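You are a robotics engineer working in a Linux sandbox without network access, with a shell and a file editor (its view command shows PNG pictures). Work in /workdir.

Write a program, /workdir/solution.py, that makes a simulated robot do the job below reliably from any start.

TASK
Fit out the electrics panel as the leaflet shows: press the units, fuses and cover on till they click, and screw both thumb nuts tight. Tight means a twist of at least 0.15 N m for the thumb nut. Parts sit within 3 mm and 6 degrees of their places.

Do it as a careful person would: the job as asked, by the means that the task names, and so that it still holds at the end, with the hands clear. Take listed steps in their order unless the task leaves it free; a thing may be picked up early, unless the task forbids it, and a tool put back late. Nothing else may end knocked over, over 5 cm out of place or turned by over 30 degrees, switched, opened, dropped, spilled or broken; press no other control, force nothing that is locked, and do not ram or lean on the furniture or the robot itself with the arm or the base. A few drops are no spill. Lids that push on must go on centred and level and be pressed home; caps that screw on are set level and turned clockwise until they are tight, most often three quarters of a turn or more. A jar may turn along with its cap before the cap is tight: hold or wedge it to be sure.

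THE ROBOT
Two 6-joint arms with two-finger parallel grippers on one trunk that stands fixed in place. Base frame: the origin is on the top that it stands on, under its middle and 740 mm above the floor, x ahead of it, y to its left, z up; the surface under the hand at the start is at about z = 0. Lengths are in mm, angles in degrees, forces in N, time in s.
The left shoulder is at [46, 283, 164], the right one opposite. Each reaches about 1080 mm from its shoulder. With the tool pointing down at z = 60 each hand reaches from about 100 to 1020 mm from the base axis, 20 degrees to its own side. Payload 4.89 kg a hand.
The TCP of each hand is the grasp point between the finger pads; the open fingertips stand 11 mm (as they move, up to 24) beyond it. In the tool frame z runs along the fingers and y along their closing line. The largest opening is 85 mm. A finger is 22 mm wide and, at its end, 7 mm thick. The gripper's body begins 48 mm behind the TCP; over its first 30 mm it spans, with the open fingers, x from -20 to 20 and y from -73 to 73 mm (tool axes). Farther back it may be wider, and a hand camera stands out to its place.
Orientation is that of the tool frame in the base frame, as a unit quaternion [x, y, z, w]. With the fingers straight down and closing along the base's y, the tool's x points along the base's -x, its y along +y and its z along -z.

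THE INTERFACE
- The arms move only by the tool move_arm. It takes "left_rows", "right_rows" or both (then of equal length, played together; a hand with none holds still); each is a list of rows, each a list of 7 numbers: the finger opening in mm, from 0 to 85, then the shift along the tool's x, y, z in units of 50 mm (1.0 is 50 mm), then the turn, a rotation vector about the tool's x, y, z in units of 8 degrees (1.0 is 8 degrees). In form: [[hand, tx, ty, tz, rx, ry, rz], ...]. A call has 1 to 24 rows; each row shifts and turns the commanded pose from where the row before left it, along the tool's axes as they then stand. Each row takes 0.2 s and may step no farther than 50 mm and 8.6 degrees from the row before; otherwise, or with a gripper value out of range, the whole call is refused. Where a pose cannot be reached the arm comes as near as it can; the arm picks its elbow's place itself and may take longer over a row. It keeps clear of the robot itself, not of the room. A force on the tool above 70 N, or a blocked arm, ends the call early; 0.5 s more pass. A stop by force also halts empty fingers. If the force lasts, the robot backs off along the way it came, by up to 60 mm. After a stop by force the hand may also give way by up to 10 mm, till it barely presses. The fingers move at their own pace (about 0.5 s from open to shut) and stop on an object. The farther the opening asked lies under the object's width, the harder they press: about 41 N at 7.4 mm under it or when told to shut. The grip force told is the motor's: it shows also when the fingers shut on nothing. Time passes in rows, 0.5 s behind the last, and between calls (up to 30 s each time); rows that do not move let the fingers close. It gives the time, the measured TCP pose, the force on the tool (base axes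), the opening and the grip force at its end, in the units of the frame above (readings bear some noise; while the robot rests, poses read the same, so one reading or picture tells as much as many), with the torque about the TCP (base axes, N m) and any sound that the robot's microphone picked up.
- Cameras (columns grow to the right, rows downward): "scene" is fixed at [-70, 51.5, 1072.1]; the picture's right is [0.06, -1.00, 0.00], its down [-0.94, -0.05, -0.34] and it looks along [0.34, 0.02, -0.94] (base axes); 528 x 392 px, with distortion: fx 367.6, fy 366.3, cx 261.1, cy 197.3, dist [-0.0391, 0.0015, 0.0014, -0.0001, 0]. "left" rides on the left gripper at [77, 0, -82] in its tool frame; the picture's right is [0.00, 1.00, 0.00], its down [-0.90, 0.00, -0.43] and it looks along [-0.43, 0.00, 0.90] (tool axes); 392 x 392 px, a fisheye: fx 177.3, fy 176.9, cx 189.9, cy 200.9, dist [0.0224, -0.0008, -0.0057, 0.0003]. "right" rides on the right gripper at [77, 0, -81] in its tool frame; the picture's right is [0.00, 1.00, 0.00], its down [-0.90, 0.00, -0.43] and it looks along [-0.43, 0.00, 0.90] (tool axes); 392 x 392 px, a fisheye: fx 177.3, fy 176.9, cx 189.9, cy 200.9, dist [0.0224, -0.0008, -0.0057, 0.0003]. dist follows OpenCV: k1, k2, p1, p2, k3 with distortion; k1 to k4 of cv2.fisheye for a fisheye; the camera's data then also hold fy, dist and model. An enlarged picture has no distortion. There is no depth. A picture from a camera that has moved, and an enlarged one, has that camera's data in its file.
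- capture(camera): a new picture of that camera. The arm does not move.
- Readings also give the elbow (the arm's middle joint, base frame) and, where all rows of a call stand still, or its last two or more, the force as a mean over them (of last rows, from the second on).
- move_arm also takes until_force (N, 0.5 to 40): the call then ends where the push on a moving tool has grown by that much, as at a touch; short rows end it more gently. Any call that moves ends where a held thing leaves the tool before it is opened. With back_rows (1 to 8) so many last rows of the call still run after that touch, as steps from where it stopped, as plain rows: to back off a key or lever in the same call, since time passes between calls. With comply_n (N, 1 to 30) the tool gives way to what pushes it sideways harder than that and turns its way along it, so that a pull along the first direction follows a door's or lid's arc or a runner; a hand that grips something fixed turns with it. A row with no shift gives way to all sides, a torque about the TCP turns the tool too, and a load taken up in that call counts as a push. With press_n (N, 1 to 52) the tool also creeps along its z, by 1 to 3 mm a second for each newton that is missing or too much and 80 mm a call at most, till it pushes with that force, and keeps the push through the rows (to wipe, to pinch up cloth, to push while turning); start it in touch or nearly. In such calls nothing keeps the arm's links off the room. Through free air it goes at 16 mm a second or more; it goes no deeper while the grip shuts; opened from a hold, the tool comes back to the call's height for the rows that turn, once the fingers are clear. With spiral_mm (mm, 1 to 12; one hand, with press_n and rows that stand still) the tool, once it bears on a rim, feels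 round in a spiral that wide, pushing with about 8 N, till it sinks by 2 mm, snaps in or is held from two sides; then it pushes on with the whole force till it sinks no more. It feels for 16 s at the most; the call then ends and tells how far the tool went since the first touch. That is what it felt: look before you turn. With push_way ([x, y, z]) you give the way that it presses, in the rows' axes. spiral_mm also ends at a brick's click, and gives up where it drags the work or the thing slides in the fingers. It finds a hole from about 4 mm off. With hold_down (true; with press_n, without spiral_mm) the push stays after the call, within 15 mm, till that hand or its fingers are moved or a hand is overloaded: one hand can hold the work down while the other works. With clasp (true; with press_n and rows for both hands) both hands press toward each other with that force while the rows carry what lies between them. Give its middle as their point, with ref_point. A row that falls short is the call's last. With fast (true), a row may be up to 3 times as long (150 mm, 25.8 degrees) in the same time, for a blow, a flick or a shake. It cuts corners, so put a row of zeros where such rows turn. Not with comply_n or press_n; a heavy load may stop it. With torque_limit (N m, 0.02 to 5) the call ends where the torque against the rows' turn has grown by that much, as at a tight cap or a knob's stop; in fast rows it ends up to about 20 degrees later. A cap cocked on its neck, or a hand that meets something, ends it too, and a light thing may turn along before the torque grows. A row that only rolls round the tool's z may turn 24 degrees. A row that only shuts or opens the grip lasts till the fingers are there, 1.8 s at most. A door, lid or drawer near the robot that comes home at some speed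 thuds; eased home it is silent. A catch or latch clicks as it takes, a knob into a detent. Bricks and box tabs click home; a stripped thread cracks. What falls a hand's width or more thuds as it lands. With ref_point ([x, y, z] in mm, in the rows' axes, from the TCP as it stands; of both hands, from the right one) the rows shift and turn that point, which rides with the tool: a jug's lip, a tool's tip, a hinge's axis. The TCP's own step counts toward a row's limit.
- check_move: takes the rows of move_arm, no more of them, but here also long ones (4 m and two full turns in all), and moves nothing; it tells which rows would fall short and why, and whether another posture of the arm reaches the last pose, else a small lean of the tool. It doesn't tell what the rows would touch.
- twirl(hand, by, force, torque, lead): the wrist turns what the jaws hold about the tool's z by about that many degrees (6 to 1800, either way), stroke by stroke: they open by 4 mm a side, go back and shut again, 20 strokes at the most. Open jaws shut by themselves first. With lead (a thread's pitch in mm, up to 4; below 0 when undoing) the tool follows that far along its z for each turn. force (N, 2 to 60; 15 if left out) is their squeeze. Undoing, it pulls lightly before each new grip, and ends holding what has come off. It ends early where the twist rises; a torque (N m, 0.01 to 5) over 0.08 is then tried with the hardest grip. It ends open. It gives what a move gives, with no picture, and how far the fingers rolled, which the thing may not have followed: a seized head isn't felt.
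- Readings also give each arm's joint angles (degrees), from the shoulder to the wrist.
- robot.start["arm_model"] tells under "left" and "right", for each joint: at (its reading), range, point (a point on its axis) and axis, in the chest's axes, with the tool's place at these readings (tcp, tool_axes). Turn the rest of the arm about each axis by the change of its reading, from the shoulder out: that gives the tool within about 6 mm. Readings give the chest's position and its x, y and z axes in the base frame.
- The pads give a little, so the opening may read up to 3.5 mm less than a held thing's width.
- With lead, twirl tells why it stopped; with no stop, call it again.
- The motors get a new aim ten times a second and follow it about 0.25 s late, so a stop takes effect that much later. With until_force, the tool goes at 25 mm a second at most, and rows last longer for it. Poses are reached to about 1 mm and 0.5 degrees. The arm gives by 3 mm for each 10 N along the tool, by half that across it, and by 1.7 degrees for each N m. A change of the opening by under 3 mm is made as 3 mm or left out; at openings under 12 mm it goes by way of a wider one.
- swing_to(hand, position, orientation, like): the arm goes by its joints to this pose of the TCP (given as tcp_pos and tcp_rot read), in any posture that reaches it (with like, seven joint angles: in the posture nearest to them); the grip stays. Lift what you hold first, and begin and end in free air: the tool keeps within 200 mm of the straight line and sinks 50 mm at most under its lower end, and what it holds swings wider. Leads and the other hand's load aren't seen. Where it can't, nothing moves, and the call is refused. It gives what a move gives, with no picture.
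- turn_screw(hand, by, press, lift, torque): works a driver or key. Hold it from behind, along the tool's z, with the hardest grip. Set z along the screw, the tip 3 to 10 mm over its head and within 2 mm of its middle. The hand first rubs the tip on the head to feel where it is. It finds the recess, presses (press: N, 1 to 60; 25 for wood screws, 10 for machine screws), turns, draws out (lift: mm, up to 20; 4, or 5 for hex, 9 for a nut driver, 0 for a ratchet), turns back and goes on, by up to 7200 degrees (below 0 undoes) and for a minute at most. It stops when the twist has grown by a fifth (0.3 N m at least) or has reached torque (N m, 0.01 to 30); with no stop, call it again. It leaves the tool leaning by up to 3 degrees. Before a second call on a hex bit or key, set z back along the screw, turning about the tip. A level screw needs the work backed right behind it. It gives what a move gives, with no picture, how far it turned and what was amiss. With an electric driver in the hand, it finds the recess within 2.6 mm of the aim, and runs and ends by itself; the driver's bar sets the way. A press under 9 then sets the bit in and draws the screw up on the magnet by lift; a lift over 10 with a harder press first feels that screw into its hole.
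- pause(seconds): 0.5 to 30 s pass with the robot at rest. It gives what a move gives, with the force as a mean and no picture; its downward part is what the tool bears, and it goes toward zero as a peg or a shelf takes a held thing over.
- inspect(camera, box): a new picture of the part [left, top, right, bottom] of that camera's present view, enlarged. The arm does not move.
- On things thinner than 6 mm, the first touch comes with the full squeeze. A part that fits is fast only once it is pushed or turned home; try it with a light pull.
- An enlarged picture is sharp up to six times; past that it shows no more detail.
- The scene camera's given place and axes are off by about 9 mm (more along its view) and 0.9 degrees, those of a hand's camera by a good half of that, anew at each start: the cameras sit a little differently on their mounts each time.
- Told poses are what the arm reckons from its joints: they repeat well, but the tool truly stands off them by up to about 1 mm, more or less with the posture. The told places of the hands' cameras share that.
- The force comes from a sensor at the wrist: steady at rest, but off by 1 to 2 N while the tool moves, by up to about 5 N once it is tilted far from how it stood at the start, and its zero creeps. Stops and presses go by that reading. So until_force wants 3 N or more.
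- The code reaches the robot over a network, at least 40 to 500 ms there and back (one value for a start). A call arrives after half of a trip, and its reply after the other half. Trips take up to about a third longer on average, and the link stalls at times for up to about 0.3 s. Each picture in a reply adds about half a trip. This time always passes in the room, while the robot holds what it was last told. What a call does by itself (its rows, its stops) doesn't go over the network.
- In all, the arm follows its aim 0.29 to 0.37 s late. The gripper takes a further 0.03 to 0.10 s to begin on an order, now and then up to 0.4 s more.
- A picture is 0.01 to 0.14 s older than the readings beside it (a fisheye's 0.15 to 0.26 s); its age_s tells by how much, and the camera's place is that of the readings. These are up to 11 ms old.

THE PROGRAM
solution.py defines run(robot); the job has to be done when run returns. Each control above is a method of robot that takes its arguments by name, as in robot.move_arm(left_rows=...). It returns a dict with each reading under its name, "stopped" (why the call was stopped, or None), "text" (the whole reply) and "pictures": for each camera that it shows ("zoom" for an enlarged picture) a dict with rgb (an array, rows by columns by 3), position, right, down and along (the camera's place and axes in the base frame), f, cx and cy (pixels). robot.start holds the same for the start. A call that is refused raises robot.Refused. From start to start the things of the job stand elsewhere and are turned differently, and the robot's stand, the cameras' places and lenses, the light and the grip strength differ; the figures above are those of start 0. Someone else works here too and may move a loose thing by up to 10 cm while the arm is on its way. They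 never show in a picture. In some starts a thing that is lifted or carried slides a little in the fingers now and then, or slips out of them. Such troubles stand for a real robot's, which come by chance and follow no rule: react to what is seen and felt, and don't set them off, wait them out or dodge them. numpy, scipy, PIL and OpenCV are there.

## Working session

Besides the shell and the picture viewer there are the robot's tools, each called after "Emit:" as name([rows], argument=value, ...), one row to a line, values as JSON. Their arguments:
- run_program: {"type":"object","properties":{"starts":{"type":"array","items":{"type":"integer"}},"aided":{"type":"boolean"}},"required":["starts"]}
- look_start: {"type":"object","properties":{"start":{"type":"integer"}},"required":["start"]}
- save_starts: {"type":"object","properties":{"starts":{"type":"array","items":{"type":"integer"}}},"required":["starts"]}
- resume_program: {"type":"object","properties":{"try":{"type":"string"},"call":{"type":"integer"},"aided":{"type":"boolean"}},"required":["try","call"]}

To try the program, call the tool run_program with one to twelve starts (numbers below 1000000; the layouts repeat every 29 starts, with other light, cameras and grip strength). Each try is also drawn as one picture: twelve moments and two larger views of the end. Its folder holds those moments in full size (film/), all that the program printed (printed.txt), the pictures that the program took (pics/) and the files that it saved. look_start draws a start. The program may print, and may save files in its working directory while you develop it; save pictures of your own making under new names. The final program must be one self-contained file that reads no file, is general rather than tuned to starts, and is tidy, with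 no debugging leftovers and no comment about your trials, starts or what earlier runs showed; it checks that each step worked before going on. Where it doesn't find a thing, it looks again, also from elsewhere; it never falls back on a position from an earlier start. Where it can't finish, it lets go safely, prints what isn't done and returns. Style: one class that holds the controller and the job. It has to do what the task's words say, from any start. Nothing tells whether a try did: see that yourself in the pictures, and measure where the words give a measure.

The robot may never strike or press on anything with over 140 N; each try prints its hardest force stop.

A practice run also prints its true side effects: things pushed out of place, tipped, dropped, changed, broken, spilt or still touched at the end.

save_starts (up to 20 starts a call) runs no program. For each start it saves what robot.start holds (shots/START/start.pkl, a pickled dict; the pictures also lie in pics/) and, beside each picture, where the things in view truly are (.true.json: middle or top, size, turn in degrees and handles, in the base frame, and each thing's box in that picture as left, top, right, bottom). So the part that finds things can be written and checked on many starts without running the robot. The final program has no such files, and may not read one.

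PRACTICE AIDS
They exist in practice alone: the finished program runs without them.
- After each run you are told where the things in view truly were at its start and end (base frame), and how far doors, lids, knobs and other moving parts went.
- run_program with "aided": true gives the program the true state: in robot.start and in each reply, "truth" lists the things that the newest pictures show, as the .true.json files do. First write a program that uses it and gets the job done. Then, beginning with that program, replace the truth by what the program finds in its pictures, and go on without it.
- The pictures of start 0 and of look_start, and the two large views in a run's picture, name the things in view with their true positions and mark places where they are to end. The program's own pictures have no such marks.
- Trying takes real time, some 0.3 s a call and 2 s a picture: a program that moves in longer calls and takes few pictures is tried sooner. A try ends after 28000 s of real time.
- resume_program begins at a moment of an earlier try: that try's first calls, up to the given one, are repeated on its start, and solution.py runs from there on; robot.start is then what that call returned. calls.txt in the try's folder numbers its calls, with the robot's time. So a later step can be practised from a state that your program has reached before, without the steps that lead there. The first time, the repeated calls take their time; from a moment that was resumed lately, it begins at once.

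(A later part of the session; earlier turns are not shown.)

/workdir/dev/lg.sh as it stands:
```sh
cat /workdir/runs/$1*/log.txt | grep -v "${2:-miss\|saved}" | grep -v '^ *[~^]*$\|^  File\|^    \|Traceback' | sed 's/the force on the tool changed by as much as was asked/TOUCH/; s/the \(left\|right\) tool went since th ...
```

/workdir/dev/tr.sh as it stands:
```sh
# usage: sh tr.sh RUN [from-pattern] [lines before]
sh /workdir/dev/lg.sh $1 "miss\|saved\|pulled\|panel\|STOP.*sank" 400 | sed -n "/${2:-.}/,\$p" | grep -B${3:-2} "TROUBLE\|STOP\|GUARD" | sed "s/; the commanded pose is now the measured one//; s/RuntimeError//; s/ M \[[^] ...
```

Emit:
run_program(starts=[13,14,16,19,21,25,7,2], aided=true)

```text
start 13: the program ran to its end; ended at 2238 s after 1010 calls; force stops 0; side effects: none; picture: runs/043_start13/film.png
truly, at the start (base frame, mm): bike battery middle [463.0, 365.0, 58.0], turned 120.0 degrees; battery clamp bar middle [348.0, 317.0, 26.0], turned -90.0 degrees; thumb nut middle [283.0, 242.0, 19.0], turned 167.0 degrees; thumb nut middle [192.0, 254.0, 19.0], turned -145.0 degrees; red blade fuse middle [161.0, 42.0, 3.0], turned -16.0 degrees; blue blade fuse middle [212.0, 436.0, 3.0], turned -139.0 degrees; yellow blade fuse middle [214.0, 200.0, 15.0], turned 175.0 degrees; green blade fuse middle [239.0, 411.0, 15.0], turned -20.0 degrees; fuse cover middle [233.0, -210.0, 25.0], turned -90.0 degrees; ignition unit middle [482.0, -148.0, 24.0], turned -91.0 degrees; finned regulator middle [366.0, -304.0, 25.0], turned -145.0 degrees; starter relay middle [299.0, -126.0, 26.0], turned 74.0 degrees; flasher can middle [379.0, -230.0, 27.0], turned 134.0 degrees; electrics leaflet middle [629.0, 66.0, 133.0],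 turned -89.0 degrees; electrics panel middle [363.0, 55.0, 76.0], turned -90.0 degrees; electrics board middle [343.0, 55.0, 11.0], turned -90.0 degrees
truly, at the end (base frame, mm): bike battery middle [414.0, 110.0, 77.0], turned -90.0 degrees; battery clamp bar middle [414.0, 110.0, 121.0], turned -90.0 degrees; thumb nut middle [414.0, 181.0, 132.0], turned -11.0 degrees; thumb nut middle [414.0, 39.0, 132.0], turned 175.0 degrees; fuse cover middle [316.0, 127.0, 51.0], turned -90.0 degrees; ignition unit middle [421.0, -30.0, 61.0], turned 90.0 degrees; finned regulator middle [367.0, -30.0, 57.0], turned 90.0 degrees; starter relay middle [312.0, 15.0, 54.0], turned 90.0 degrees; flasher can middle [311.0, -50.0, 57.0], turned 90.0 degrees; blue work shirt middle [351.0, 593.0, 48.0], its own corners (two of the hem, then the upper outer ends) [[342.0, 687.0, 8.0], [370.0, 582.0, 6.0], [220.0, 672.0, 16.0], [411.0, 663.0, 5.0]], the middle of its top edge [318.0, 482.0, 8.0], 12% lying open; orange washing basket middle [328.0, 585.0, 43.0], turned -90.0 degrees
red fuse: it is no longer where it was
red fuse: it was not made out from close by
blue fuse: it was not made out from close by
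The panel is fitted out.

start 14: the program ran to its end; ended at 2185 s after 927 calls; force stops 0; side effects: none; picture: runs/043_start14/film.png
truly, at the start (base frame, mm): bike battery middle [441.0, 276.0, 58.0], turned 84.0 degrees; battery clamp bar middle [348.0, 217.0, 26.0], turned -90.0 degrees; thumb nut middle [217.0, 69.0, 19.0], turned 28.0 degrees; thumb nut middle [204.0, 335.0, 10.0], turned 19.0 degrees; red blade fuse middle [142.0, 293.0, 3.0], turned -151.0 degrees; blue blade fuse middle [158.0, 368.0, 3.0], turned 75.0 degrees; yellow blade fuse middle [221.0, -131.0, 15.0], turned 39.0 degrees; green blade fuse middle [131.0, 49.0, 3.0], turned 118.0 degrees; fuse cover middle [128.0, -201.0, 13.0], turned -54.0 degrees; ignition unit middle [481.0, -312.0, 24.0], turned 166.0 degrees; finned regulator middle [357.0, -435.0, 18.0], turned 170.0 degrees; starter relay middle [368.0, -302.0, 26.0], turned 7.0 degrees; flasher can middle [374.0, -368.0, 27.0], turned -103.0 degrees; electrics leaflet middle [633.0, 13.0, 133.0], turned -90.0 degrees; electrics panel middle [363.0, -45.0, 76.0], turned -90.0 degrees; electrics board middle [343.0, -45.0, 11.0], turned -90.0 degrees
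truly, at the end (base frame, mm): bike battery middle [414.0, 10.0, 77.0], turned -90.0 degrees; battery clamp bar middle [412.0, 10.0, 121.0], turned 90.0 degrees; thumb nut middle [413.0, 81.0, 132.0], turned -80.0 degrees; thumb nut middle [413.0, -61.0, 132.0], turned -156.0 degrees; red blade fuse middle [316.0, 63.0, 49.0], turned -90.0 degrees; blue blade fuse middle [315.0, 39.0, 49.0], turned 90.0 degrees; yellow blade fuse middle [315.0, 15.0, 49.0], turned -90.0 degrees; fuse cover middle [315.0, 27.0, 51.0], turned -90.0 degrees; ignition unit middle [421.0, -130.0, 61.0], turned -90.0 degrees; finned regulator middle [367.0, -130.0, 57.0], turned 90.0 degrees; starter relay middle [311.0, -85.0, 54.0], turned 180.0 degrees; flasher can middle [311.0, -150.0, 57.0], turned -89.0 degrees; blue work shirt middle [351.0, 493.0, 48.0], its own corners (two of the hem, then the upper outer ends) [[342.0, 587.0, 8.0], [370.0, 482.0, 6.0], [220.0, 572.0, 16.0], [411.0, 563.0, 5.0]], the middle of its top edge [318.0, 382.0, 8.0], 12% lying open; orange washing basket middle [328.0, 485.0, 43.0], turned -90.0 degrees
red fuse: it was not made out from close by
cover: it is no longer where it was
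cover: it was not made out from close by
The panel is fitted out.

start 16: the program ran to its end; ended at 1877 s after 850 calls; force stops 0; side effects: none; picture: runs/043_start16/film.png
truly, at the start (base frame, mm): bike battery middle [520.0, 326.0, 23.0], turned 96.0 degrees; battery clamp bar middle [298.0, 267.0, 26.0], turned -90.0 degrees; thumb nut middle [101.0, 87.0, 7.0], turned 46.0 degrees; thumb nut middle [118.0, 139.0, 7.0], turned 85.0 degrees; red blade fuse middle [195.0, -65.0, 15.0], turned -9.0 degrees; blue blade fuse middle [222.0, 369.0, 15.0], turned -118.0 degrees; yellow blade fuse middle [212.0, 271.0, 15.0], turned -5.0 degrees; green blade fuse middle [152.0, 33.0, 15.0], turned 33.0 degrees; fuse cover middle [79.0, -155.0, 13.0], turned 169.0 degrees; ignition unit middle [435.0, -217.0, 24.0], turned 127.0 degrees; finned regulator middle [465.0, -284.0, 18.0], turned -83.0 degrees; starter relay middle [339.0, -208.0, 26.0], turned 173.0 degrees; flasher can middle [307.0, -352.0, 27.0], turned 64.0 degrees; electrics leaflet middle [578.0, -22.0, 133.0], turned -91.0 degrees
truly, at the end (base frame, mm): bike battery middle [363.0, 61.0, 77.0], turned -89.0 degrees; battery clamp bar middle [363.0, 60.0, 121.0], turned -90.0 degrees; thumb nut middle [363.0, 131.0, 132.0], turned 171.0 degrees; thumb nut middle [363.0, -11.0, 132.0], turned -23.0 degrees; red blade fuse middle [265.0, 113.0, 49.0], turned -90.0 degrees; blue blade fuse middle [265.0, 89.0, 49.0], turned -90.0 degrees; yellow blade fuse middle [265.0, 65.0, 49.0], turned -90.0 degrees; fuse cover middle [265.0, 77.0, 51.0], turned 90.0 degrees; ignition unit middle [371.0, -80.0, 61.0], turned 90.0 degrees; finned regulator middle [317.0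, -80.0, 57.0], turned 90.0 degrees; starter relay middle [261.0, -35.0, 54.0], turned 180.0 degrees; flasher can middle [261.0, -100.0, 57.0], turned 90.0 degrees; blue work shirt middle [323.0, 531.0, 46.0], its own corners (two of the hem, then the upper outer ends) [[309.0, 626.0, 8.0], [344.0, 523.0, 6.0], [186.0, 600.0, 16.0], [380.0, 607.0, 5.0]], the middle of its top edge [297.0, 417.0, 8.0], 12% lying open; orange washing basket middle [305.0, 523.0, 43.0], turned -85.0 degrees
cover: it is no longer where it was
cover: it was not made out from close by
The panel is fitted out.

start 19: the program ran to its end; ended at 2132 s after 853 calls; force stops 0; side effects: none; picture: runs/043_start19/film.png
truly, at the start (base frame, mm): bike battery middle [520.0, 380.0, 54.0], turned 28.0 degrees; battery clamp bar middle [348.0, 317.0, 26.0], turned -90.0 degrees; thumb nut middle [229.0, 456.0, 7.0], turned -97.0 degrees; thumb nut middle [139.0, 185.0, 7.0], turned 25.0 degrees; red blade fuse middle [147.0, 59.0, 3.0], turned 69.0 degrees; blue blade fuse middle [188.0, 231.0, 15.0], turned -157.0 degrees; yellow blade fuse middle [123.0, 262.0, 3.0], turned -110.0 degrees; green blade fuse middle [151.0, 259.0, 3.0], turned 89.0 degrees; fuse cover middle [233.0, -210.0, 25.0], turned -90.0 degrees; ignition unit middle [404.0, -164.0, 29.0], turned 98.0 degrees; finned regulator middle [438.0, -265.0, 35.0], turned -90.0 degrees; starter relay middle [483.0, -189.0, 26.0], turned -123.0 degrees; flasher can middle [334.0, -419.0, 15.0], turned -86.0 degrees; electrics leaflet middle [618.0, 55.0, 133.0], turned -90.0 degrees; electrics panel middle [363.0, 55.0, 76.0], turned -90.0 degrees; blue work shirt middle [340.0, 599.0, 48.0], its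 own corners (two of the hem, then the upper outer ends) [[329.0, 693.0, 8.0], [359.0, 589.0, 6.0], [208.0, 676.0, 16.0], [398.0, 670.0, 5.0]], the middle of its top edge [309.0, 487.0, 8.0], 12% lying open
truly, at the end (base frame, mm): bike battery middle [412.0, 111.0, 77.0], turned -90.0 degrees; battery clamp bar middle [413.0, 110.0, 121.0], turned -90.0 degrees; thumb nut middle [413.0, 181.0, 132.0], turned -99.0 degrees; thumb nut middle [413.0, 39.0, 132.0], turned -20.0 degrees; red blade fuse middle [315.0, 163.0, 49.0], turned -90.0 degrees; blue blade fuse middle [315.0, 139.0, 49.0], turned -90.0 degrees; green blade fuse middle [315.0, 91.0, 49.0], turned -90.0 degrees; fuse cover middle [315.0, 127.0, 51.0], turned -90.0 degrees; ignition unit middle [421.0, -30.0, 61.0], turned -90.0 degrees; finned regulator middle [367.0, -30.0, 57.0], turned -90.0 degrees; starter relay middle [311.0, 15.0, 54.0], turned 0.0 degrees; flasher can middle [311.0, -50.0, 57.0], turned 90.0 degrees; blue work shirt middle [340.0, 599.0, 48.0], its own corners (two of the hem, then the upper outer ends) [[329.0, 693.0, 8.0], [359.0, 589.0, 6.0], [208.0, 676.0, 16.0], [398.0, 670.0, 5.0]], the middle of its top edge [309.0, 487.0, 8.0], 12% lying open; orange washing basket middle [317.0, 591.0, 43.0], turned -89.0 degrees
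The panel is fitted out.

start 21: the program ran to its end; ended at 2386 s after 1085 calls; force stops 0; side effects: none; picture: runs/043_start21/film.png
truly, at the start (base frame, mm): bike battery middle [435.0, 350.0, 58.0], turned 73.0 degrees; battery clamp bar middle [348.0, 317.0, 26.0], turned -90.0 degrees; thumb nut middle [212.0, 114.0, 19.0], turned -177.0 degrees; thumb nut middle [186.0, 437.0, 12.0], turned -155.0 degrees; red blade fuse middle [148.0, 58.0, 3.0], turned 91.0 degrees; blue blade fuse middle [265.0, 340.0, 15.0], turned -109.0 degrees; yellow blade fuse middle [96.0, 208.0, 3.0], turned 159.0 degrees; green blade fuse middle [255.0, 250.0, 15.0], turned 96.0 degrees; fuse cover middle [175.0, -120.0, 22.0], turned 55.0 degrees; ignition unit middle [455.0, -115.0, 29.0], turned -1.0 degrees; finned regulator middle [378.0, -240.0, 25.0], turned 22.0 degrees; starter relay middle [486.0, -196.0, 26.0], turned -54.0 degrees; flasher can middle [554.0, -298.0, 15.0], turned 144.0 degrees; electrics leaflet middle [620.0, 54.0, 133.0], turned -87.0 degrees; blue work shirt middle [298.0, 602.0, 46.0], its own corners (two of the hem, then the upper outer ends) [[288.0, 699.0, 8.0], [318.0, 594.0, 6.0], [165.0, 679.0, 16.0], [358.0, 676.0, 5.0]], the middle of its top edge [266.0, 490.0, 8.0], 12% lying open; orange washing basket middle [278.0, 597.0, 43.0], turned -89.0 degrees
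truly, at the end (base frame, mm): bike battery middle [413.0, 110.0, 77.0], turned -90.0 degrees; battery clamp bar middle [413.0, 110.0, 121.0], turned 90.0 degrees; thumb nut middle [413.0, 181.0, 132.0], turned 64.0 degrees; thumb nut middle [413.0, 39.0, 132.0], turned 131.0 degrees; red blade fuse middle [315.0, 163.0, 49.0], turned -90.0 degrees; blue blade fuse middle [315.0, 139.0, 49.0], turned -90.0 degrees; green blade fuse middle [315.0, 91.0, 49.0], turned -90.0 degrees; fuse cover middle [315.0, 127.0, 51.0], turned -90.0 degrees; ignition unit middle [421.0, -30.0, 61.0], turned 90.0 degrees; finned regulator middle [367.0, -30.0, 57.0], turned 90.0 degrees; starter relay middle [311.0, 15.0, 54.0], turned 0.0 degrees; flasher can middle [311.0, -50.0, 57.0], turned 90.0 degrees; blue work shirt middle [298.0, 602.0, 46.0], its own corners (two of the hem, then the upper outer ends) [[288.0, 699.0, 8.0], [318.0, 594.0, 6.0], [165.0, 679.0, 16.0], [358.0, 676.0, 5.0]], the middle of its top edge [266.0, 490.0, 8.0], 12% lying open; orange washing basket middle [278.0, 597.0, 43.0], turned -89.0 degrees
blue fuse: the fingers did not shut on it
yellow fuse: it did not go in
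thumb nut: it was not made out from close by
thumb nut: it was not made out from close by
thumb nut: it was not made out from close by
The panel is fitted out.

start 25: the program ran to its end; ended at 1981 s after 893 calls; force stops 0; side effects: none; picture: runs/043_start25/film.png
truly, at the start (base frame, mm): bike battery middle [449.0, 293.0, 58.0], turned -40.0 degrees; battery clamp bar middle [348.0, 317.0, 26.0], turned -90.0 degrees; thumb nut middle [172.0, 324.0, 11.0], turned -89.0 degrees; thumb nut middle [132.0, 211.0, 7.0], turned 34.0 degrees; red blade fuse middle [165.0, 381.0, 3.0], turned 155.0 degrees; blue blade fuse middle [199.0, 63.0, 15.0], turned -144.0 degrees; yellow blade fuse middle [127.0, 182.0, 3.0], turned 128.0 degrees; green blade fuse middle [191.0, 256.0, 15.0], turned -154.0 degrees; fuse cover middle [233.0, -210.0, 25.0], turned -90.0 degrees; ignition unit middle [391.0, -185.0, 29.0], turned 116.0 degrees; finned regulator middle [444.0, -233.0, 34.0], turned 164.0 degrees; starter relay middle [469.0, -170.0, 26.0], turned 81.0 degrees; flasher can middle [468.0, -384.0, 15.0], turned 122.0 degrees; electrics leaflet middle [618.0, 55.0, 133.0], turned -90.0 degrees; electrics panel middle [363.0, 55.0, 76.0], turned -90.0 degrees; electrics board middle [343.0, 55.0, 11.0], turned -90.0 degrees
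truly, at the end (base frame, mm): bike battery middle [413.0, 109.0, 77.0], turned -90.0 degrees; battery clamp bar middle [412.0, 110.0, 121.0], turned 90.0 degrees; thumb nut middle [413.0, 181.0, 132.0], turned 91.0 degrees; thumb nut middle [413.0, 39.0, 132.0], turned 28.0 degrees; red blade fuse middle [315.0, 163.0, 49.0], turned -90.0 degrees; blue blade fuse middle [315.0, 139.0, 49.0], turned 90.0 degrees; yellow blade fuse middle [315.0, 115.0, 49.0], turned -90.0 degrees; green blade fuse middle [315.0, 91.0, 49.0], turned 90.0 degrees; fuse cover middle [315.0, 127.0, 51.0], turned 90.0 degrees; ignition unit middle [421.0, -30.0, 61.0], turned 90.0 degrees; finned regulator middle [367.0, -30.0, 57.0], turned -90.0 degrees; starter relay middle [311.0, 15.0, 54.0], turned 180.0 degrees; flasher can middle [311.0, -50.0, 57.0], turned -90.0 degrees; blue work shirt middle [408.0, 587.0, 48.0], its own corners (two of the hem, then the upper outer ends) [[393.0, 680.0, 8.0], [428.0, 577.0, 6.0], [272.0, 657.0, 16.0], [463.0, 660.0, 5.0]], the middle of its top edge [383.0, 473.0, 8.0], 12% lying open; orange washing basket middle [386.0, 577.0, 43.0], turned -86.0 degrees
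The panel is fitted out.

start 7: the program ran to its end; ended at 2364 s after 1028 calls; force stops 0; side effects: none; picture: runs/043_start7/film.png
truly, at the start (base frame, mm): bike battery middle [446.0, 296.0, 58.0], turned 37.0 degrees; battery clamp bar middle [348.0, 267.0, 26.0], turned -90.0 degrees; thumb nut middle [179.0, 367.0, 11.0], turned -98.0 degrees; thumb nut middle [158.0, 272.0, 7.0], turned -111.0 degrees; red blade fuse middle [138.0, 211.0, 3.0], turned 140.0 degrees; blue blade fuse middle [250.0, 187.0, 15.0], turned -156.0 degrees; yellow blade fuse middle [242.0, 51.0, 15.0], turned -42.0 degrees; green blade fuse middle [175.0, -5.0, 3.0], turned -36.0 degrees; fuse cover middle [176.0, -148.0, 23.0], turned 19.0 degrees; ignition unit middle [393.0, -245.0, 24.0], turned 104.0 degrees; finned regulator middle [432.0, -377.0, 21.0], turned 132.0 degrees; starter relay middle [469.0, -220.0, 26.0], turned -66.0 degrees; flasher can middle [334.0, -347.0, 29.0], turned -90.0 degrees; electrics leaflet middle [625.0, -30.0, 133.0], turned -88.0 degrees; electrics panel middle [363.0, 5.0, 76.0], turned -90.0 degrees
truly, at the end (base frame, mm): bike battery middle [414.0, 59.0, 77.0], turned -90.0 degrees; battery clamp bar middle [413.0, 60.0, 127.0], turned -90.0 degrees; thumb nut middle [413.0, -10.0, 145.0], turned -35.0 degrees; thumb nut middle [413.0, 131.0, 131.0], turned 79.0 degrees; red blade fuse middle [315.0, 113.0, 49.0], turned 90.0 degrees; blue blade fuse middle [316.0, 89.0, 49.0], turned 90.0 degrees; yellow blade fuse middle [315.0, 65.0, 49.0], turned 90.0 degrees; green blade fuse middle [315.0, 41.0, 49.0], turned -90.0 degrees; fuse cover middle [315.0, 77.0, 51.0], turned -90.0 degrees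; ignition unit middle [421.0, -80.0, 61.0], turned 89.0 degrees; finned regulator middle [367.0, -80.0, 57.0], turned 90.0 degrees; starter relay middle [311.0, -35.0, 54.0], turned -180.0 degrees; flasher can middle [311.0, -100.0, 57.0], turned 90.0 degrees; blue work shirt middle [330.0, 541.0, 48.0], its own corners (two of the hem, then the upper outer ends) [[315.0, 635.0, 8.0], [350.0, 532.0, 6.0], [194.0, 612.0, 16.0], [385.0, 615.0, 5.0]], the middle of its top edge [304.0, 428.0, 8.0], 12% lying open; orange washing basket middle [308.0, 532.0, 43.0], turned -86.0 degrees
ignition unit: the left hand was stopped: stopped in row 14 (left hand): the held thing left the tool; the commanded pose is now the measured one
flasher: the fingers met something on the way
flasher: the fingers met something on the way
thumb nut: it was not made out from close by
thumb nut: it was not made out from close by
thumb nut: it does not sit right
tighten: the nut did not get tight
tighten: the nut did not get tight
tighten: the nut did not get tight
tighten: the nut did not get tight
Not done: thumb nut

start 2: the program ran to its end; ended at 2224 s after 1186 calls; force stops 0; side effects: none; picture: runs/043_start2/film.png
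truly, at the start (base frame, mm): bike battery middle [439.0, 243.0, 58.0], turned -19.0 degrees; battery clamp bar middle [348.0, 217.0, 26.0], turned -90.0 degrees; thumb nut middle [147.0, 325.0, 7.0], turned 61.0 degrees; thumb nut middle [203.0, -110.0, 19.0], turned 67.0 degrees; red blade fuse middle [149.0, 69.0, 3.0], turned -141.0 degrees; blue blade fuse middle [289.0, 187.0, 15.0], turned 15.0 degrees; yellow blade fuse middle [179.0, 300.0, 8.0], turned -171.0 degrees; green blade fuse middle [297.0, 154.0, 15.0], turned -76.0 degrees; fuse cover middle [155.0, -246.0, 20.0], turned -177.0 degrees; ignition unit middle [467.0, -237.0, 38.0], turned 71.0 degrees; finned regulator middle [340.0, -326.0, 25.0], turned 172.0 degrees; starter relay middle [311.0, -245.0, 26.0], turned 36.0 degrees; flasher can middle [342.0, -395.0, 27.0], turned 87.0 degrees; electrics leaflet middle [625.0, -55.0, 133.0], turned -90.0 degrees; electrics panel middle [363.0, -45.0, 76.0], turned -90.0 degrees; electrics board middle [343.0, -45.0, 11.0], turned -90.0 degrees
truly, at the end (base frame, mm): bike battery middle [414.0, 9.0, 78.0], turned -90.0 degrees; battery clamp bar middle [514.0, -106.0, 4.0], turned -88.0 degrees; thumb nut middle [147.0, 325.0, 7.0], turned 61.0 degrees; thumb nut middle [203.0, -110.0, 19.0], turned 67.0 degrees; red blade fuse middle [315.0, 63.0, 49.0], turned -90.0 degrees; blue blade fuse middle [315.0, 39.0, 49.0], turned -90.0 degrees; yellow blade fuse middle [315.0, 15.0, 49.0], turned 90.0 degrees; green blade fuse middle [315.0, -9.0, 49.0], turned 90.0 degrees; fuse cover middle [315.0, 27.0, 51.0], turned -90.0 degrees; ignition unit middle [421.0, -130.0, 61.0], turned 90.0 degrees; finned regulator middle [367.0, -130.0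, 57.0], turned 90.0 degrees; starter relay middle [311.0, -85.0, 54.0], turned -90.0 degrees; flasher can middle [311.0, -150.0, 57.0], turned 90.0 degrees; blue work shirt middle [341.0, 490.0, 48.0], its own corners (two of the hem, then the upper outer ends) [[338.0, 584.0, 8.0], [360.0, 478.0, 6.0], [216.0, 577.0, 16.0], [405.0, 555.0, 5.0]], the middle of its top edge [301.0, 380.0, 8.0], 12% lying open; orange washing basket middle [318.0, 483.0, 43.0], turned -94.0 degrees
yellow fuse: it was not made out from close by
yellow fuse: it was not made out from close by
clamp bar: the left hand was stopped: stopped in row 4 (left hand): the held thing left the tool; the commanded pose is now the measured one
Not done: clamp bar, thumb nut, thumb nut
```

```bash
cd /workdir; sh dev/lg.sh 043_start7 "miss\|panel\|pads" 230 | sed -n '/----- clamp bar/,$p' | head -70
```

```text
[755 1263s] ----- clamp bar
[762 1274s] exam clamp bar left q1.05 [348. 268. 27.] err [-0.2 0.8 1.1] tilt 0.1/0 v102
[766 1283s] plan left True -0.97 18 [0. 0. 22.3] [-0. -0. -10.] 165
[768 1285s] pre clamp bar left b0.82 [0. -0.7 -0. ] [-0. -0. 0.] err [0.5 0.7 1.1] tilt 0.1/0 v103
[771 1289s] close_on off [0.7 0.5 -0.6 0.1 0.1 -0.1] F [-0.1 0.4 0.1] M [-0.05, -0.02, 0.03] op 32.4 []
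[776 1293s] held clamp bar left b0.77 [0.5 -0. 0.1] [-0. 0.2 -0.1] err [0.7 1.2 0.6] tilt 0.3/0 v104
[776 1293s] saved 
[780 1298s] held clamp bar left b0.85 [0.7 0. -0.5] [-0. -0. 0.] err [-0.2 -0.1 1.5] tilt 0.1/1 v105
[784 1302s] felt off [-0.1 0.3 24.4 -0.1 -0.1 -0. ] F [-0.5 0.6 0.7] M [-0.13, -0.09, 0.0] op 18.0 ['TOUCH']
[785 1306s] pressed off [0. -1.1 0.9 0.5 -0.1 -0. ] F [-0.4 0.2 3.9] M [-0.13, -0.04, 0.01] op 18.0 ['went: [0.1, -1.3, -23.1]', 'SANK']
[789 1309s] sits clamp bar left b0.72 [0.4 -0.6 -1.9] [-0. 0.2 0.1] err [0.1 -0.4 1.9] tilt 0.2/0 v107
[789 1309s] saved 
[789 1309s] ----- thumb nut
[800 1341s] exam thumb nut right q0.97 [159. 273. 8.] err [0.9 1. 1.1] tilt 0.1/0 v108
[803 1346s] plan right True -1.01 23 [0. 0. 20.] [-0. -0. -10.] 21
[805 1347s] pre thumb nut right b0.68 [0.4 -0.7 -0. ] [-0. -0. -0.] err [0.3 0.4 1.1] tilt 0.1/0 v109
[808 1351s] close_on off [0.3 0. 0.5 -0.1 0. -0. ] F [-0.2 -0.5 -0.2] M [0.08, -0.04, 0.0] op 36.8 []
[813 1356s] held thumb nut right b0.66 [0. 0.1 -0.5] [-0. -0.5 0. ] err [0. 0.3 1.2] tilt 0.4/0 v110
[813 1356s] saved 
[818 1365s] held thumb nut right b0.61 [-0.2 -0. 0.2] [-0. 0.1 0.1] err [1.1 1.1 1.3] tilt 0.2/0 v111
[823 1370s] felt off [-0.3 0.3 15.7 -0.2 -0.2 0.5] F [0.2 -0.3 0.2] M [0.05, 0.0, -0.01] op 22.8 ['TOUCH']
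[824 1374s] pressed off [-0.9 -1.8 6.6 -0.4 -0. 0.5] F [-1.5 -1.8 6.5] M [0.08, -0.08, 0.01] op 22.8 ['went: [-0.7, -2.2, -8.9]', 'SANK']
[825 1438s] twirl off [-0.1 -0.5 -1.5 -0.3 0.9 99.6] F [-0.4 -0.5 -0.7] M [0.09, -0.11, -0.01] op 34.8 ['fingers rolled: 1160.0', 'strokes: 7']
[826 1474s] twirl off [-0.3 0.1 -0.5 -0.7 1.8 140.1] F [-0.3 -0.5 -0.6] M [0.07, -0.08, -0.02] op 34.8 ['fingers rolled: 400.0', 'strokes: 4']
[830 1478s] sits thumb nut right b0.51 [0.7 -1.1 0.3] [0. 0. 0.1] err [1.2 0.6 -0.9] tilt 0.2/0 v113
[830 1478s] saved 
[830 1478s] ----- thumb nut
[837 1487s] exam thumb nut right q0.82 [179. 368. 12.] err [0.8 -0. 0.6] tilt 48.7/49 v114
[837 1487s] drag right [181.2 366.9 49.2] [-3.6 2. -9.1] [-0.5 -95. 0. -0. 0. -22. ]
[845 1513s] dragged off [0.1 -0.1 -5.6 -0.1 -0. -0.1] F [-0.1 -0.1 -1.1] M [0.08, 0.02, 0.0] op 0.0 []
[847 1516s] saved 
[854 1525s] exam thumb nut NONE
[854 1525s] TROUBLE RuntimeError('it was not made out from close by') | advance examine 
[854 1525s] saved 
[861 1544s] spot thumb nut 0.97 [176.4 354. 11.7] err 2
[861 1544s] saved 
[868 1560s] exam thumb nut right q0.93 [176. 354. 12.] err [0.8 0.6 0.2] tilt 89.9/90 v115
[868 1560s] drag right [173.4 348.4 49. ] [-0.4 4. -9.1] [-20.4 -92.8 0. 0. -0. -45. ]
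[876 1585s] dragged off [0.8 -0.7 -4.2 0.1 -0.1 0. ] F [0.2 -0.2 -0.8] M [0.09, -0.03, 0.02] op 0.0 []
[878 1588s] saved 
[885 1596s] exam thumb nut NONE
[885 1596s] TROUBLE RuntimeError('it was not made out from close by') | advance examine 
[885 1596s] saved 
[891 1609s] spot thumb nut 1.15 [169.4 339.1 4.3] err 3
[891 1609s] saved 
[898 1624s] exam thumb nut right q0.85 [169. 339. 5.] err [1.1 0.8 -2.4] tilt 0.6/180 v116
[905 1654s] plan right False -5.96 23 [-1.7 -0.9 20.6] [-2.1 0.2 -9.8] 8
[907 1655s] pre thumb nut right b0.55 [0.4 -0.9 0. ] [-0. 0. 0.] err [1.5 1.7 -2.5] tilt 0.6/180 v117
[910 1660s] close_on off [0. -1. -0.1 -0.2 -0.3 -0.2] F [-0.1 -0.7 0.1] M [0.08, 0.02, 0.0] op 37.2 ['TOUCH']
[916 1666s] held thumb nut right b0.59 [-0.4 0.1 0.2] [-0. -0.1 0. ] err [1.2 2. -3.1] tilt 1.1/180 v118
[916 1666s] saved 
[923 1686s] saved 
[933 1708s] exam thumb nut left q0.91 [455. 291. 16.] err [-0.3 0.7 -3.1] tilt 0.2/180 v119
[937 1719s] plan left True -1.08 23 [0. 0. 21.6] [-0. -0. -10.] 247
[939 1720s] pre thumb nut left b0.60 [-0.7 -0.8 -0. ] [-0. -0. 0.1] err [0.7 0.4 -3.1] tilt 0.2/180 v120
[942 1725s] close_on off [0.3 0.2 -3. 0.1 -0.1 -0.3] F [-1.4 1. 4. ] M [-0.12, -0.06, 0.03] op 37.6 []
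[947 1730s] held thumb nut left b0.58 [0.5 0. -0.2] [0. -0.4 0. ] err [0.1 0.2 -3.2] tilt 0.3/179 v121
[947 1730s] saved 
[951 1735s] held thumb nut left b0.59 [0.1 0. -0.3] [0. -0.2 -0. ] err [-0.6 0.1 -3.4] tilt 0.5/179 v122
[958 1745s] felt off [-0.3 -0.1 -2.5 -0.2 0. -0.2] F [-0.9 0.7 0.4] M [-0.1, -0.14, 0.01] op 22.8 []
[959 1806s] twirl off [-1.6 1.1 -0.1 0.2 0.6 -160.6] F [-0.8 1. 0.2] M [-0.09, -0.14, 0.01] op 34.8 ['fingers rolled: 1060.0', 'strokes: 7']
[960 1844s] twirl off [-0.1 1.5 0.4 -1. -0.4 40. ] F [-1.1 0.9 -0.3] M [-0.13, -0.13, 0.02] op 34.8 ['fingers rolled: 500.0', 'strokes: 4']
[964 1847s] sits thumb nut left b0.51 [0.8 -1.7 3.7] [-0. 0. 0.1] err [-0.4 1.1 -2.8] tilt 0.1/180 v124
[964 1847s] TROUBLE RuntimeError('it does not sit right') | advance insert 
[964 1847s] saved 
[973 1865s] exam thumb nut right q0.61 [413. -9. 129.] err [0.5 1.1 -3. ] tilt 0.3/180 v125
[973 1865s] saved 
[977 1874s] at nut off [0.6 0. 0.5 0.3 0.3 0.1] F [0.1 -0.4 -0.5] M [0.07, 0.0, 0.02] op 37.2 []
[978 1924s] twirl off [0.1 -0.2 -2.6 -0.6 0.4 109.6] F [0.1 -0.9 -1.1] M [0.19, -0.05, 0.01] op 34.8 ['fingers rolled: 760.0', 'strokes: 6', 'stopped: it turns too hard, or the strokes slip, at about 0.19 N m']
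[978 1924s] tightened off [0.1 -0.2 -2.1 -0.6 0.4 109.6] F [0.1 -0.9 -1.1] M [0.19, -0.05, 0.01] op 34.8 ['fingers rolled: 760.0', 'strokes: 6', 'stopped: it turns too hard, or the strokes slip, at about 0.19 N m']
```

```bash
cd /workdir; sh dev/lg.sh 043_start2 "miss\|panel\|pads\|saved" 200 | sed -n '/----- clamp bar/,$p' | head -50
```

```text
[696 1205s] ----- clamp bar
[704 1218s] exam clamp bar left q1.00 [348. 217. 27.] err [0.2 -0.4 1. ] tilt 179.8/0 v86
[707 1224s] plan left True -0.87 18 [0. 0. 22.3] [0. 0. -10.] 196
[709 1225s] pre clamp bar left b0.67 [0.2 0.6 -0. ] [-0. -0. -0.] err [-0.4 -0.7 1. ] tilt 0.2/0 v87
[712 1229s] close_on off [-0.5 0.1 0.2 0.1 0.6 0.1] F [0.9 0.1 0. ] M [0.04, 0.13, 0.02] op 31.6 []
[717 1234s] held clamp bar left b0.68 [-0.5 -0.1 -0.1] [-0. 0.3 0.1] err [-1. -0.5 1. ] tilt 0.4/0 v88
[719] STOP moved electrics leaflet [625.0, -55.0, 133.0] [626.0, -55.0, 133.0]
[719 1238s] STOP stopped in row 4 (left hand): the held thing left the tool; the commanded pose is now the measured one [] None ['insert', 'bring', 'slide', 'travel']
[719 1238s] TROUBLE RuntimeError('the left hand was stopped: stopped in row 4 (left hand): the held thing left the tool; the commanded pose is now the measured one') | advance insert bring slide trave
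[719 1238s] spot clamp bar NONE
[750 1276s] spot clamp bar 0.85 [520. -4.4 7.7] err 5
[757 1297s] exam clamp bar right q1.00 [519. -8. 5.] err [1. -1.5 1.1] tilt 179.6/0 v89
[757 1297s] drag right [519.8 -12.8 33.3] [0. 0. -10.] [-6.5 6.2 0. 0. 0. 0. ]
[764 1313s] dragged off [1.1 -0.7 -1.5 -0.1 0.1 0.1] F [1. -0.4 0.7] M [0.06, 0.14, -0.02] op 0.0 []
[773 1330s] exam clamp bar right q1.01 [519. -9. 5.] err [0.5 -1.8 0.7] tilt 0.7/0 v90
[773 1330s] drag right [520.9 -8.1 33. ] [0. 0. -10.] [-7.4 5.1 0. 0. 0. 0. ]
[780 1353s] dragged off [0.7 -0.8 -1. 0.1 0.1 -0.2] F [2.7 -1. 4.7] M [-0.02, 0.11, 0.01] op 0.0 []
[789 1365s] exam clamp bar right q1.09 [514. -5. 5.] err [0.7 -1.7 0.9] tilt 179.1/0 v91
[789 1365s] drag right [512.7 -5.1 33.2] [0. 0. -10.] [4.5 -7.8 0. 0. 0. 0. ]
[799 1397s] dragged off [0.1 1.2 -1.5 -0. -0.2 0.3] F [-0.9 1.9 5.4] M [-0.03, 0.05, 0.01] op 0.0 []
[808 1413s] exam clamp bar right q1.00 [518. -11. 5.] err [0.3 -0.9 1.1] tilt 1.8/0 v92
[808 1413s] drag right [520.1 -2.5 33.5] [0. 0. -10.] [-6.4 -6.4 0. 0. 0. 0. ]
[815 1428s] dragged off [0. 1.3 -1.5 0.3 -0.4 -0.1] F [1.6 1.6 5.2] M [-0.02, 0.07, 0.01] op 0.0 []
[825 1448s] exam clamp bar right q1.02 [513. -16. 5.] err [1.2 -1.7 1.1] tilt 178.8/0 v93
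[825 1448s] drag right [514.5 -19.5 33.4] [0. 0. -10.] [-0.4 -36. 0. 0. 0. 0. ]
[832 1466s] dragged off [0.3 2. -1.4 0.3 0.1 -0.3] F [0.1 1.7 5.5] M [0.05, 0.08, -0.02] op 0.0 []
[841 1479s] exam clamp bar right q1.03 [514. -47. 5.] err [0.9 -1.7 1. ] tilt 178.7/0 v94
[841 1479s] drag right [514.6 -41.7 33.4] [0. 0. -10.] [-0.9 -9. 0. 0. 0. 0. ]
[848 1494s] dragged off [0.6 0.8 -1.3 -0.1 -0. 0.2] F [1.4 1.8 4.3] M [0.02, 0.17, 0.01] op 0.0 []
[857 1509s] exam clamp bar right q1.01 [513. -55. 5.] err [1.1 -1.5 1. ] tilt 0.3/0 v95
[857 1509s] drag right [508.8 -58.7 33.2] [0. 0. -10.] [4.3 19.5 0. 0. 0. 0. ]
[864 1527s] dragged off [0.9 -0.4 -1.3 0. 0. 0. ] F [0.3 -2.6 5.8] M [0.0, 0.07, -0.01] op 0.0 []
[873 1542s] exam clamp bar right q0.82 [518. -38. 6.] err [0.7 -1.6 2. ] tilt 1.1/0 v96
[873 1542s] drag right [514.7 -32.8 34.4] [0. 0. -10.] [-2.3 8.7 0. 0. 0. 0. ]
[880 1562s] dragged off [0.7 -0.7 -2.3 -0. -0.3 0.3] F [1.1 -1.7 4.6] M [-0.02, 0.06, -0.01] op 0.0 []
[889 1578s] exam clamp bar right q1.01 [516. -29. 5.] err [0.9 -1.3 0.9] tilt 0.5/0 v97
[889 1578s] drag right [522.3 -31. 33.2] [0. 0. -10.] [-0.5 -20. 0. 0. 0. 0. ]
[896] STOP moved electrics leaflet [626.0, -55.0, 133.0] [627.0, -55.0, 133.0]
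[896 1597s] dragged off [0.3 -0.1 2.9 0.3 0. -0.2] F [0.4 -0.2 0.2] M [0.03, 0.06, 0.0] op 0.0 []
[905 1611s] exam clamp bar right q0.80 [517. -29. 7.] err [1.7 -1.3 3.4] tilt 12.3/0 v98
[905 1611s] drag right [516.6 -27.6 37.5] [0. 0. -10.] [2.1 8.8 0. 0. 0. 0. ]
[910 1628s] dragged off [-1.5 -9.1 -5.3 -0.4 -0.4 -0.4] F [0.9 -0.1 0.8] M [0.01, 0.14, -0.01] op 0.0 []
[920 1646s] spot clamp bar 1.05 [516.9 -26.1 8.5] err 5
[926 1660s] exam clamp bar right q1.01 [516. -29. 5.] err [0.9 -0.8 1.2] tilt 1.1/0 v99
[926 1660s] drag right [518.5 -36.7 33.6] [0. 0. -10.] [-4.6 7.8 0. 0. 0. 0. ]
[933 1676s] dragged off [1.8 -0.8 -1.7 -0.1 -0.3 -0.2] F [1.4 -1.8 4.9] M [-0.03, 0.09, 0.02] op 0.0 []
[942 1689s] exam clamp bar right q0.94 [512. -22. 5.] err [1. -2.1 1. ] tilt 2.3/0 v100
[942 1689s] drag right [516.6 -27.4 33.5] [0. 0. -10.] [0.6 -9. 0. 0. 0. 0. ]
[949 1707s] dragged off [0.5 1.1 -1.4 0.1 0.2 -0.1] F [0.2 2.1 6.2] M [0.03, 0.07, 0.0] op 0.0 []
[958 1721s] exam clamp bar right q0.99 [512. -30. 5.] err [0.7 -1.2 0.9] tilt 0.7/0 v101
```

```bash
cd /workdir; for n in 13 21; do echo == $n; sh dev/tr.sh 043_start$n . 3 | cut -c1-150; done; echo == 7;  sh dev/tr.sh 043_start7 . 4 | head -24| cut -c1-150; python - <<'EOF'
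import cv2,numpy as np,glob
a=[cv2.imread(glob.glob(f'/workdir/runs/043_start7/v{n:03d}_*')[0]) for n in (116,119)]
cv2.imwrite('/tmp/a.png',np.vstack([cv2.resize(x,(1500,500)) for x in a]))
EOF
```

```text
== 13
[323 617s] exam red fuse left q1.10 [454. 245. 15.] err [1.4 0.3 0.2] tilt 87.8/87 v38
[327 628s] plan left False -4.61 19 [0. -23. -8.3] [0.1 -0.4 -10. ] 260
[329 629s] pre red fuse left b0.01 [0.3 -0.3 0. ] [0. 0. 0.] err [63. -60.5 0.2] tilt 87.8/87 v39
[330 631s] TROUBLE ('it is no longer where it was') | advance pick take 
[337 644s] exam red fuse NONE
[337 644s] TROUBLE ('it was not made out from close by') | advance examine 
[494 924s] exam green fuse right q0.99 [240. 411. 15.] err [1. 0.2 -0.3] tilt 87.3/87 v58
[494 924s] exam blue fuse right q0.96 [213. 437. 3.] err [1.4 0.7 0.3] tilt 87.1/87 v59
[494 924s] drag right [215.9 434.6 31.1] [0.2 5.4 -8.4] [60. 0.3 0. -0. 0. 45. ]
[502 976s] STOP None ['the right forearm leant on something, up to 45 N'] None ['fit', 'advance', 'pick', 'drag']
[502 976s] dragged off [-0.4 0.6 -2.6 0.6 0.6 -0. ] F [1.1 -1.7 3.4] op 0.0 ['the right forearm leant on something, up to 45 N', 'hardest press of bas
[512 999s] exam blue fuse right q0.55 [253. 443. 2.] err [4.1 6.4 -0.7] tilt 99.1/87 v60
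[512 999s] TROUBLE ('it was not made out from close by') | advance examine 
== 21
[372 636s] plan right False -6.06 19 [0. -23. -6.3] [0.2 0.4 -10. ] 59
[374 638s] pre blue fuse right b0.76 [-0.7 1.4 0. ] [-0. 0. 0.2] err [-0.7 0.1 1.6] tilt 87.2/87 v46
[377 642s] close_on off [-0.1 -0.5 0.1 0.4 0. -0.3] F [-0.7 0.1 0.4] op 24.9 ['TOUCH']
[382 647s] TROUBLE ('the fingers did not shut on it') | advance pick take close_on 
[553 943s] held yellow fuse right b0.67 [0.8 -0.2 0.5] [0.1 -0.3 -0.1] err [-1.3 -1. 3. ] tilt 0.4/1 v68
[558 948s] felt off [0. -0.2 8.6 0.3 0.3 0.1] F [-0.6 0.1 0.2] op 6.5 ['TOUCH']
[559 965s] pressed off [-0.2 -1. 5.2 0.5 -0.4 1.2] F [0.2 -0. 7.4] op 6.5 ['went: [-0.2, -0.7, -3.5]']
[562 969s] TROUBLE ('it did not go in') | advance insert 
[874 1635s] drag right [194.7 436.4 47.4] [-4.1 3.5 -8.4] [93.5 16.9 0. 0. 0. -22. ]
[882 1668s] dragged off [-1.1 0.7 -3.6 0.1 -0.1 0.6] F [-3.2 -1.2 -1.9] op 0.0 []
[892 1684s] exam thumb nut NONE
[892 1684s] TROUBLE ('it was not made out from close by') | advance examine 
[904 1705s] drag left [208.4 435.2 49.2] [-4.3 4.7 -7.7] [57.6 16.9 0. 0. 0. 0. ]
[915 1744s] dragged off [0. 0.2 -7.4 -0.1 0.3 0.1] F [-1.2 -0.9 -1.5] op 0.0 []
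[929 1784s] exam thumb nut NONE
[929 1784s] TROUBLE ('it was not made out from close by') | advance examine 
[941 1806s] drag right [215.9 441.6 47.2] [-3.5 4.2 -8.4] [94. 13.4 0. 0. 0. 0. ]
[950 1838s] dragged off [-0.1 0.2 -3.9 0. -0.1 0.3] F [-3.4 -1.3 -1.6] op 0.0 []
[960 1853s] exam thumb nut NONE
[960 1853s] TROUBLE ('it was not made out from close by') | advance examine 
== 7
[90 138s] held ignition unit right b0.69 [0. 0.3 -0. ] [0.2 0.1 0. ] err [0.8 1.1 -0.4] tilt 35.5/36 v4
[94 146s] taker ignition unit left b0.71 [-0.5 -1.8 1. ] [-0.1 0.1 -0.1] err [-1.6 0.7 -0.3] tilt 35.4/36 v5
[97 150s] close_on off [-0.4 -0.2 1. -0.2 -0. 0.1] F [2. 0.7 -0.2] op 36.4 []
[102 155s] held ignition unit left b0.75 [0.1 0.1 -0.1] [-0.2 0.3 0. ] err [-1.1 0.8 0.5] tilt 35.1/36 v6
[105 166s] STOP stopped in row 14 (left hand): the held thing left the tool [] None ['insert', 'bring', 'go', 'travel']
[105 166s] TROUBLE ('the left hand was stopped: stopped in row 14 (left hand): the held thing left the tool') | advance insert bring go travel 
[239 395s] held flasher left b0.23 [-0. 1.1 0.3] [-0. -0.1 -0.1] err [-0. -0.7 7.4] tilt 95.5/88 v25
[242 401s] held flasher left b0.24 [-0.3 1.1 -0.1] [-0. -0.4 -0.1] err [2. 5.3 6.2] tilt 54.9/49 v26
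[247 411s] taker flasher right b0.14 [0.3 -0.5 0.2] [-0. -0. -0.] err [1.2 4.8 5.7] tilt 55.1/49 v27
[249 414s] close_on off [7.1 -9.7 8.6 -0.3 0.3 0.1] F [-0.5 0.5 -2.1] op 42.4 ['TOUCH']
[251 416s] TROUBLE ('the fingers met something on the way') | advance hand_over close_on 
[255 423s] held flasher left b0.24 [-0.2 1.1 0.1] [-0. 0.2 -0. ] err [2.2 3.8 6.6] tilt 59.5/53 v28
[257 426s] taker flasher right b0.13 [0.5 -0.6 0.4] [-0. -0. -0.] err [1. 3.6 6.1] tilt 59.4/53 v29
[259 430s] close_on off [2.1 -13.9 8.5 0.3 -0.3 -0.1] F [-0.3 0.8 -1.3] op 42.4 ['TOUCH']
[261 431s] TROUBLE ('the fingers met something on the way') | advance hand_over close_on 
[837 1487s] exam thumb nut right q0.82 [179. 368. 12.] err [0.8 -0. 0.6] tilt 48.7/49 v114
[837 1487s] drag right [181.2 366.9 49.2] [-3.6 2. -9.1] [-0.5 -95. 0. -0. 0. -22. ]
[845 1513s] dragged off [0.1 -0.1 -5.6 -0.1 -0. -0.1] F [-0.1 -0.1 -1.1] op 0.0 []
[854 1525s] exam thumb nut NONE
[854 1525s] TROUBLE ('it was not made out from close by') | advance examine 
[868 1560s] exam thumb nut right q0.93 [176. 354. 12.] err [0.8 0.6 0.2] tilt 89.9/90 v115
[868 1560s] drag right [173.4 348.4 49. ] [-0.4 4. -9.1] [-20.4 -92.8 0. 0. -0. -45. ]
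[876 1585s] dragged off [0.8 -0.7 -4.2 0.1 -0.1 0. ] F [0.2 -0.2 -0.8] op 0.0 []
[885 1596s] exam thumb nut NONE
```

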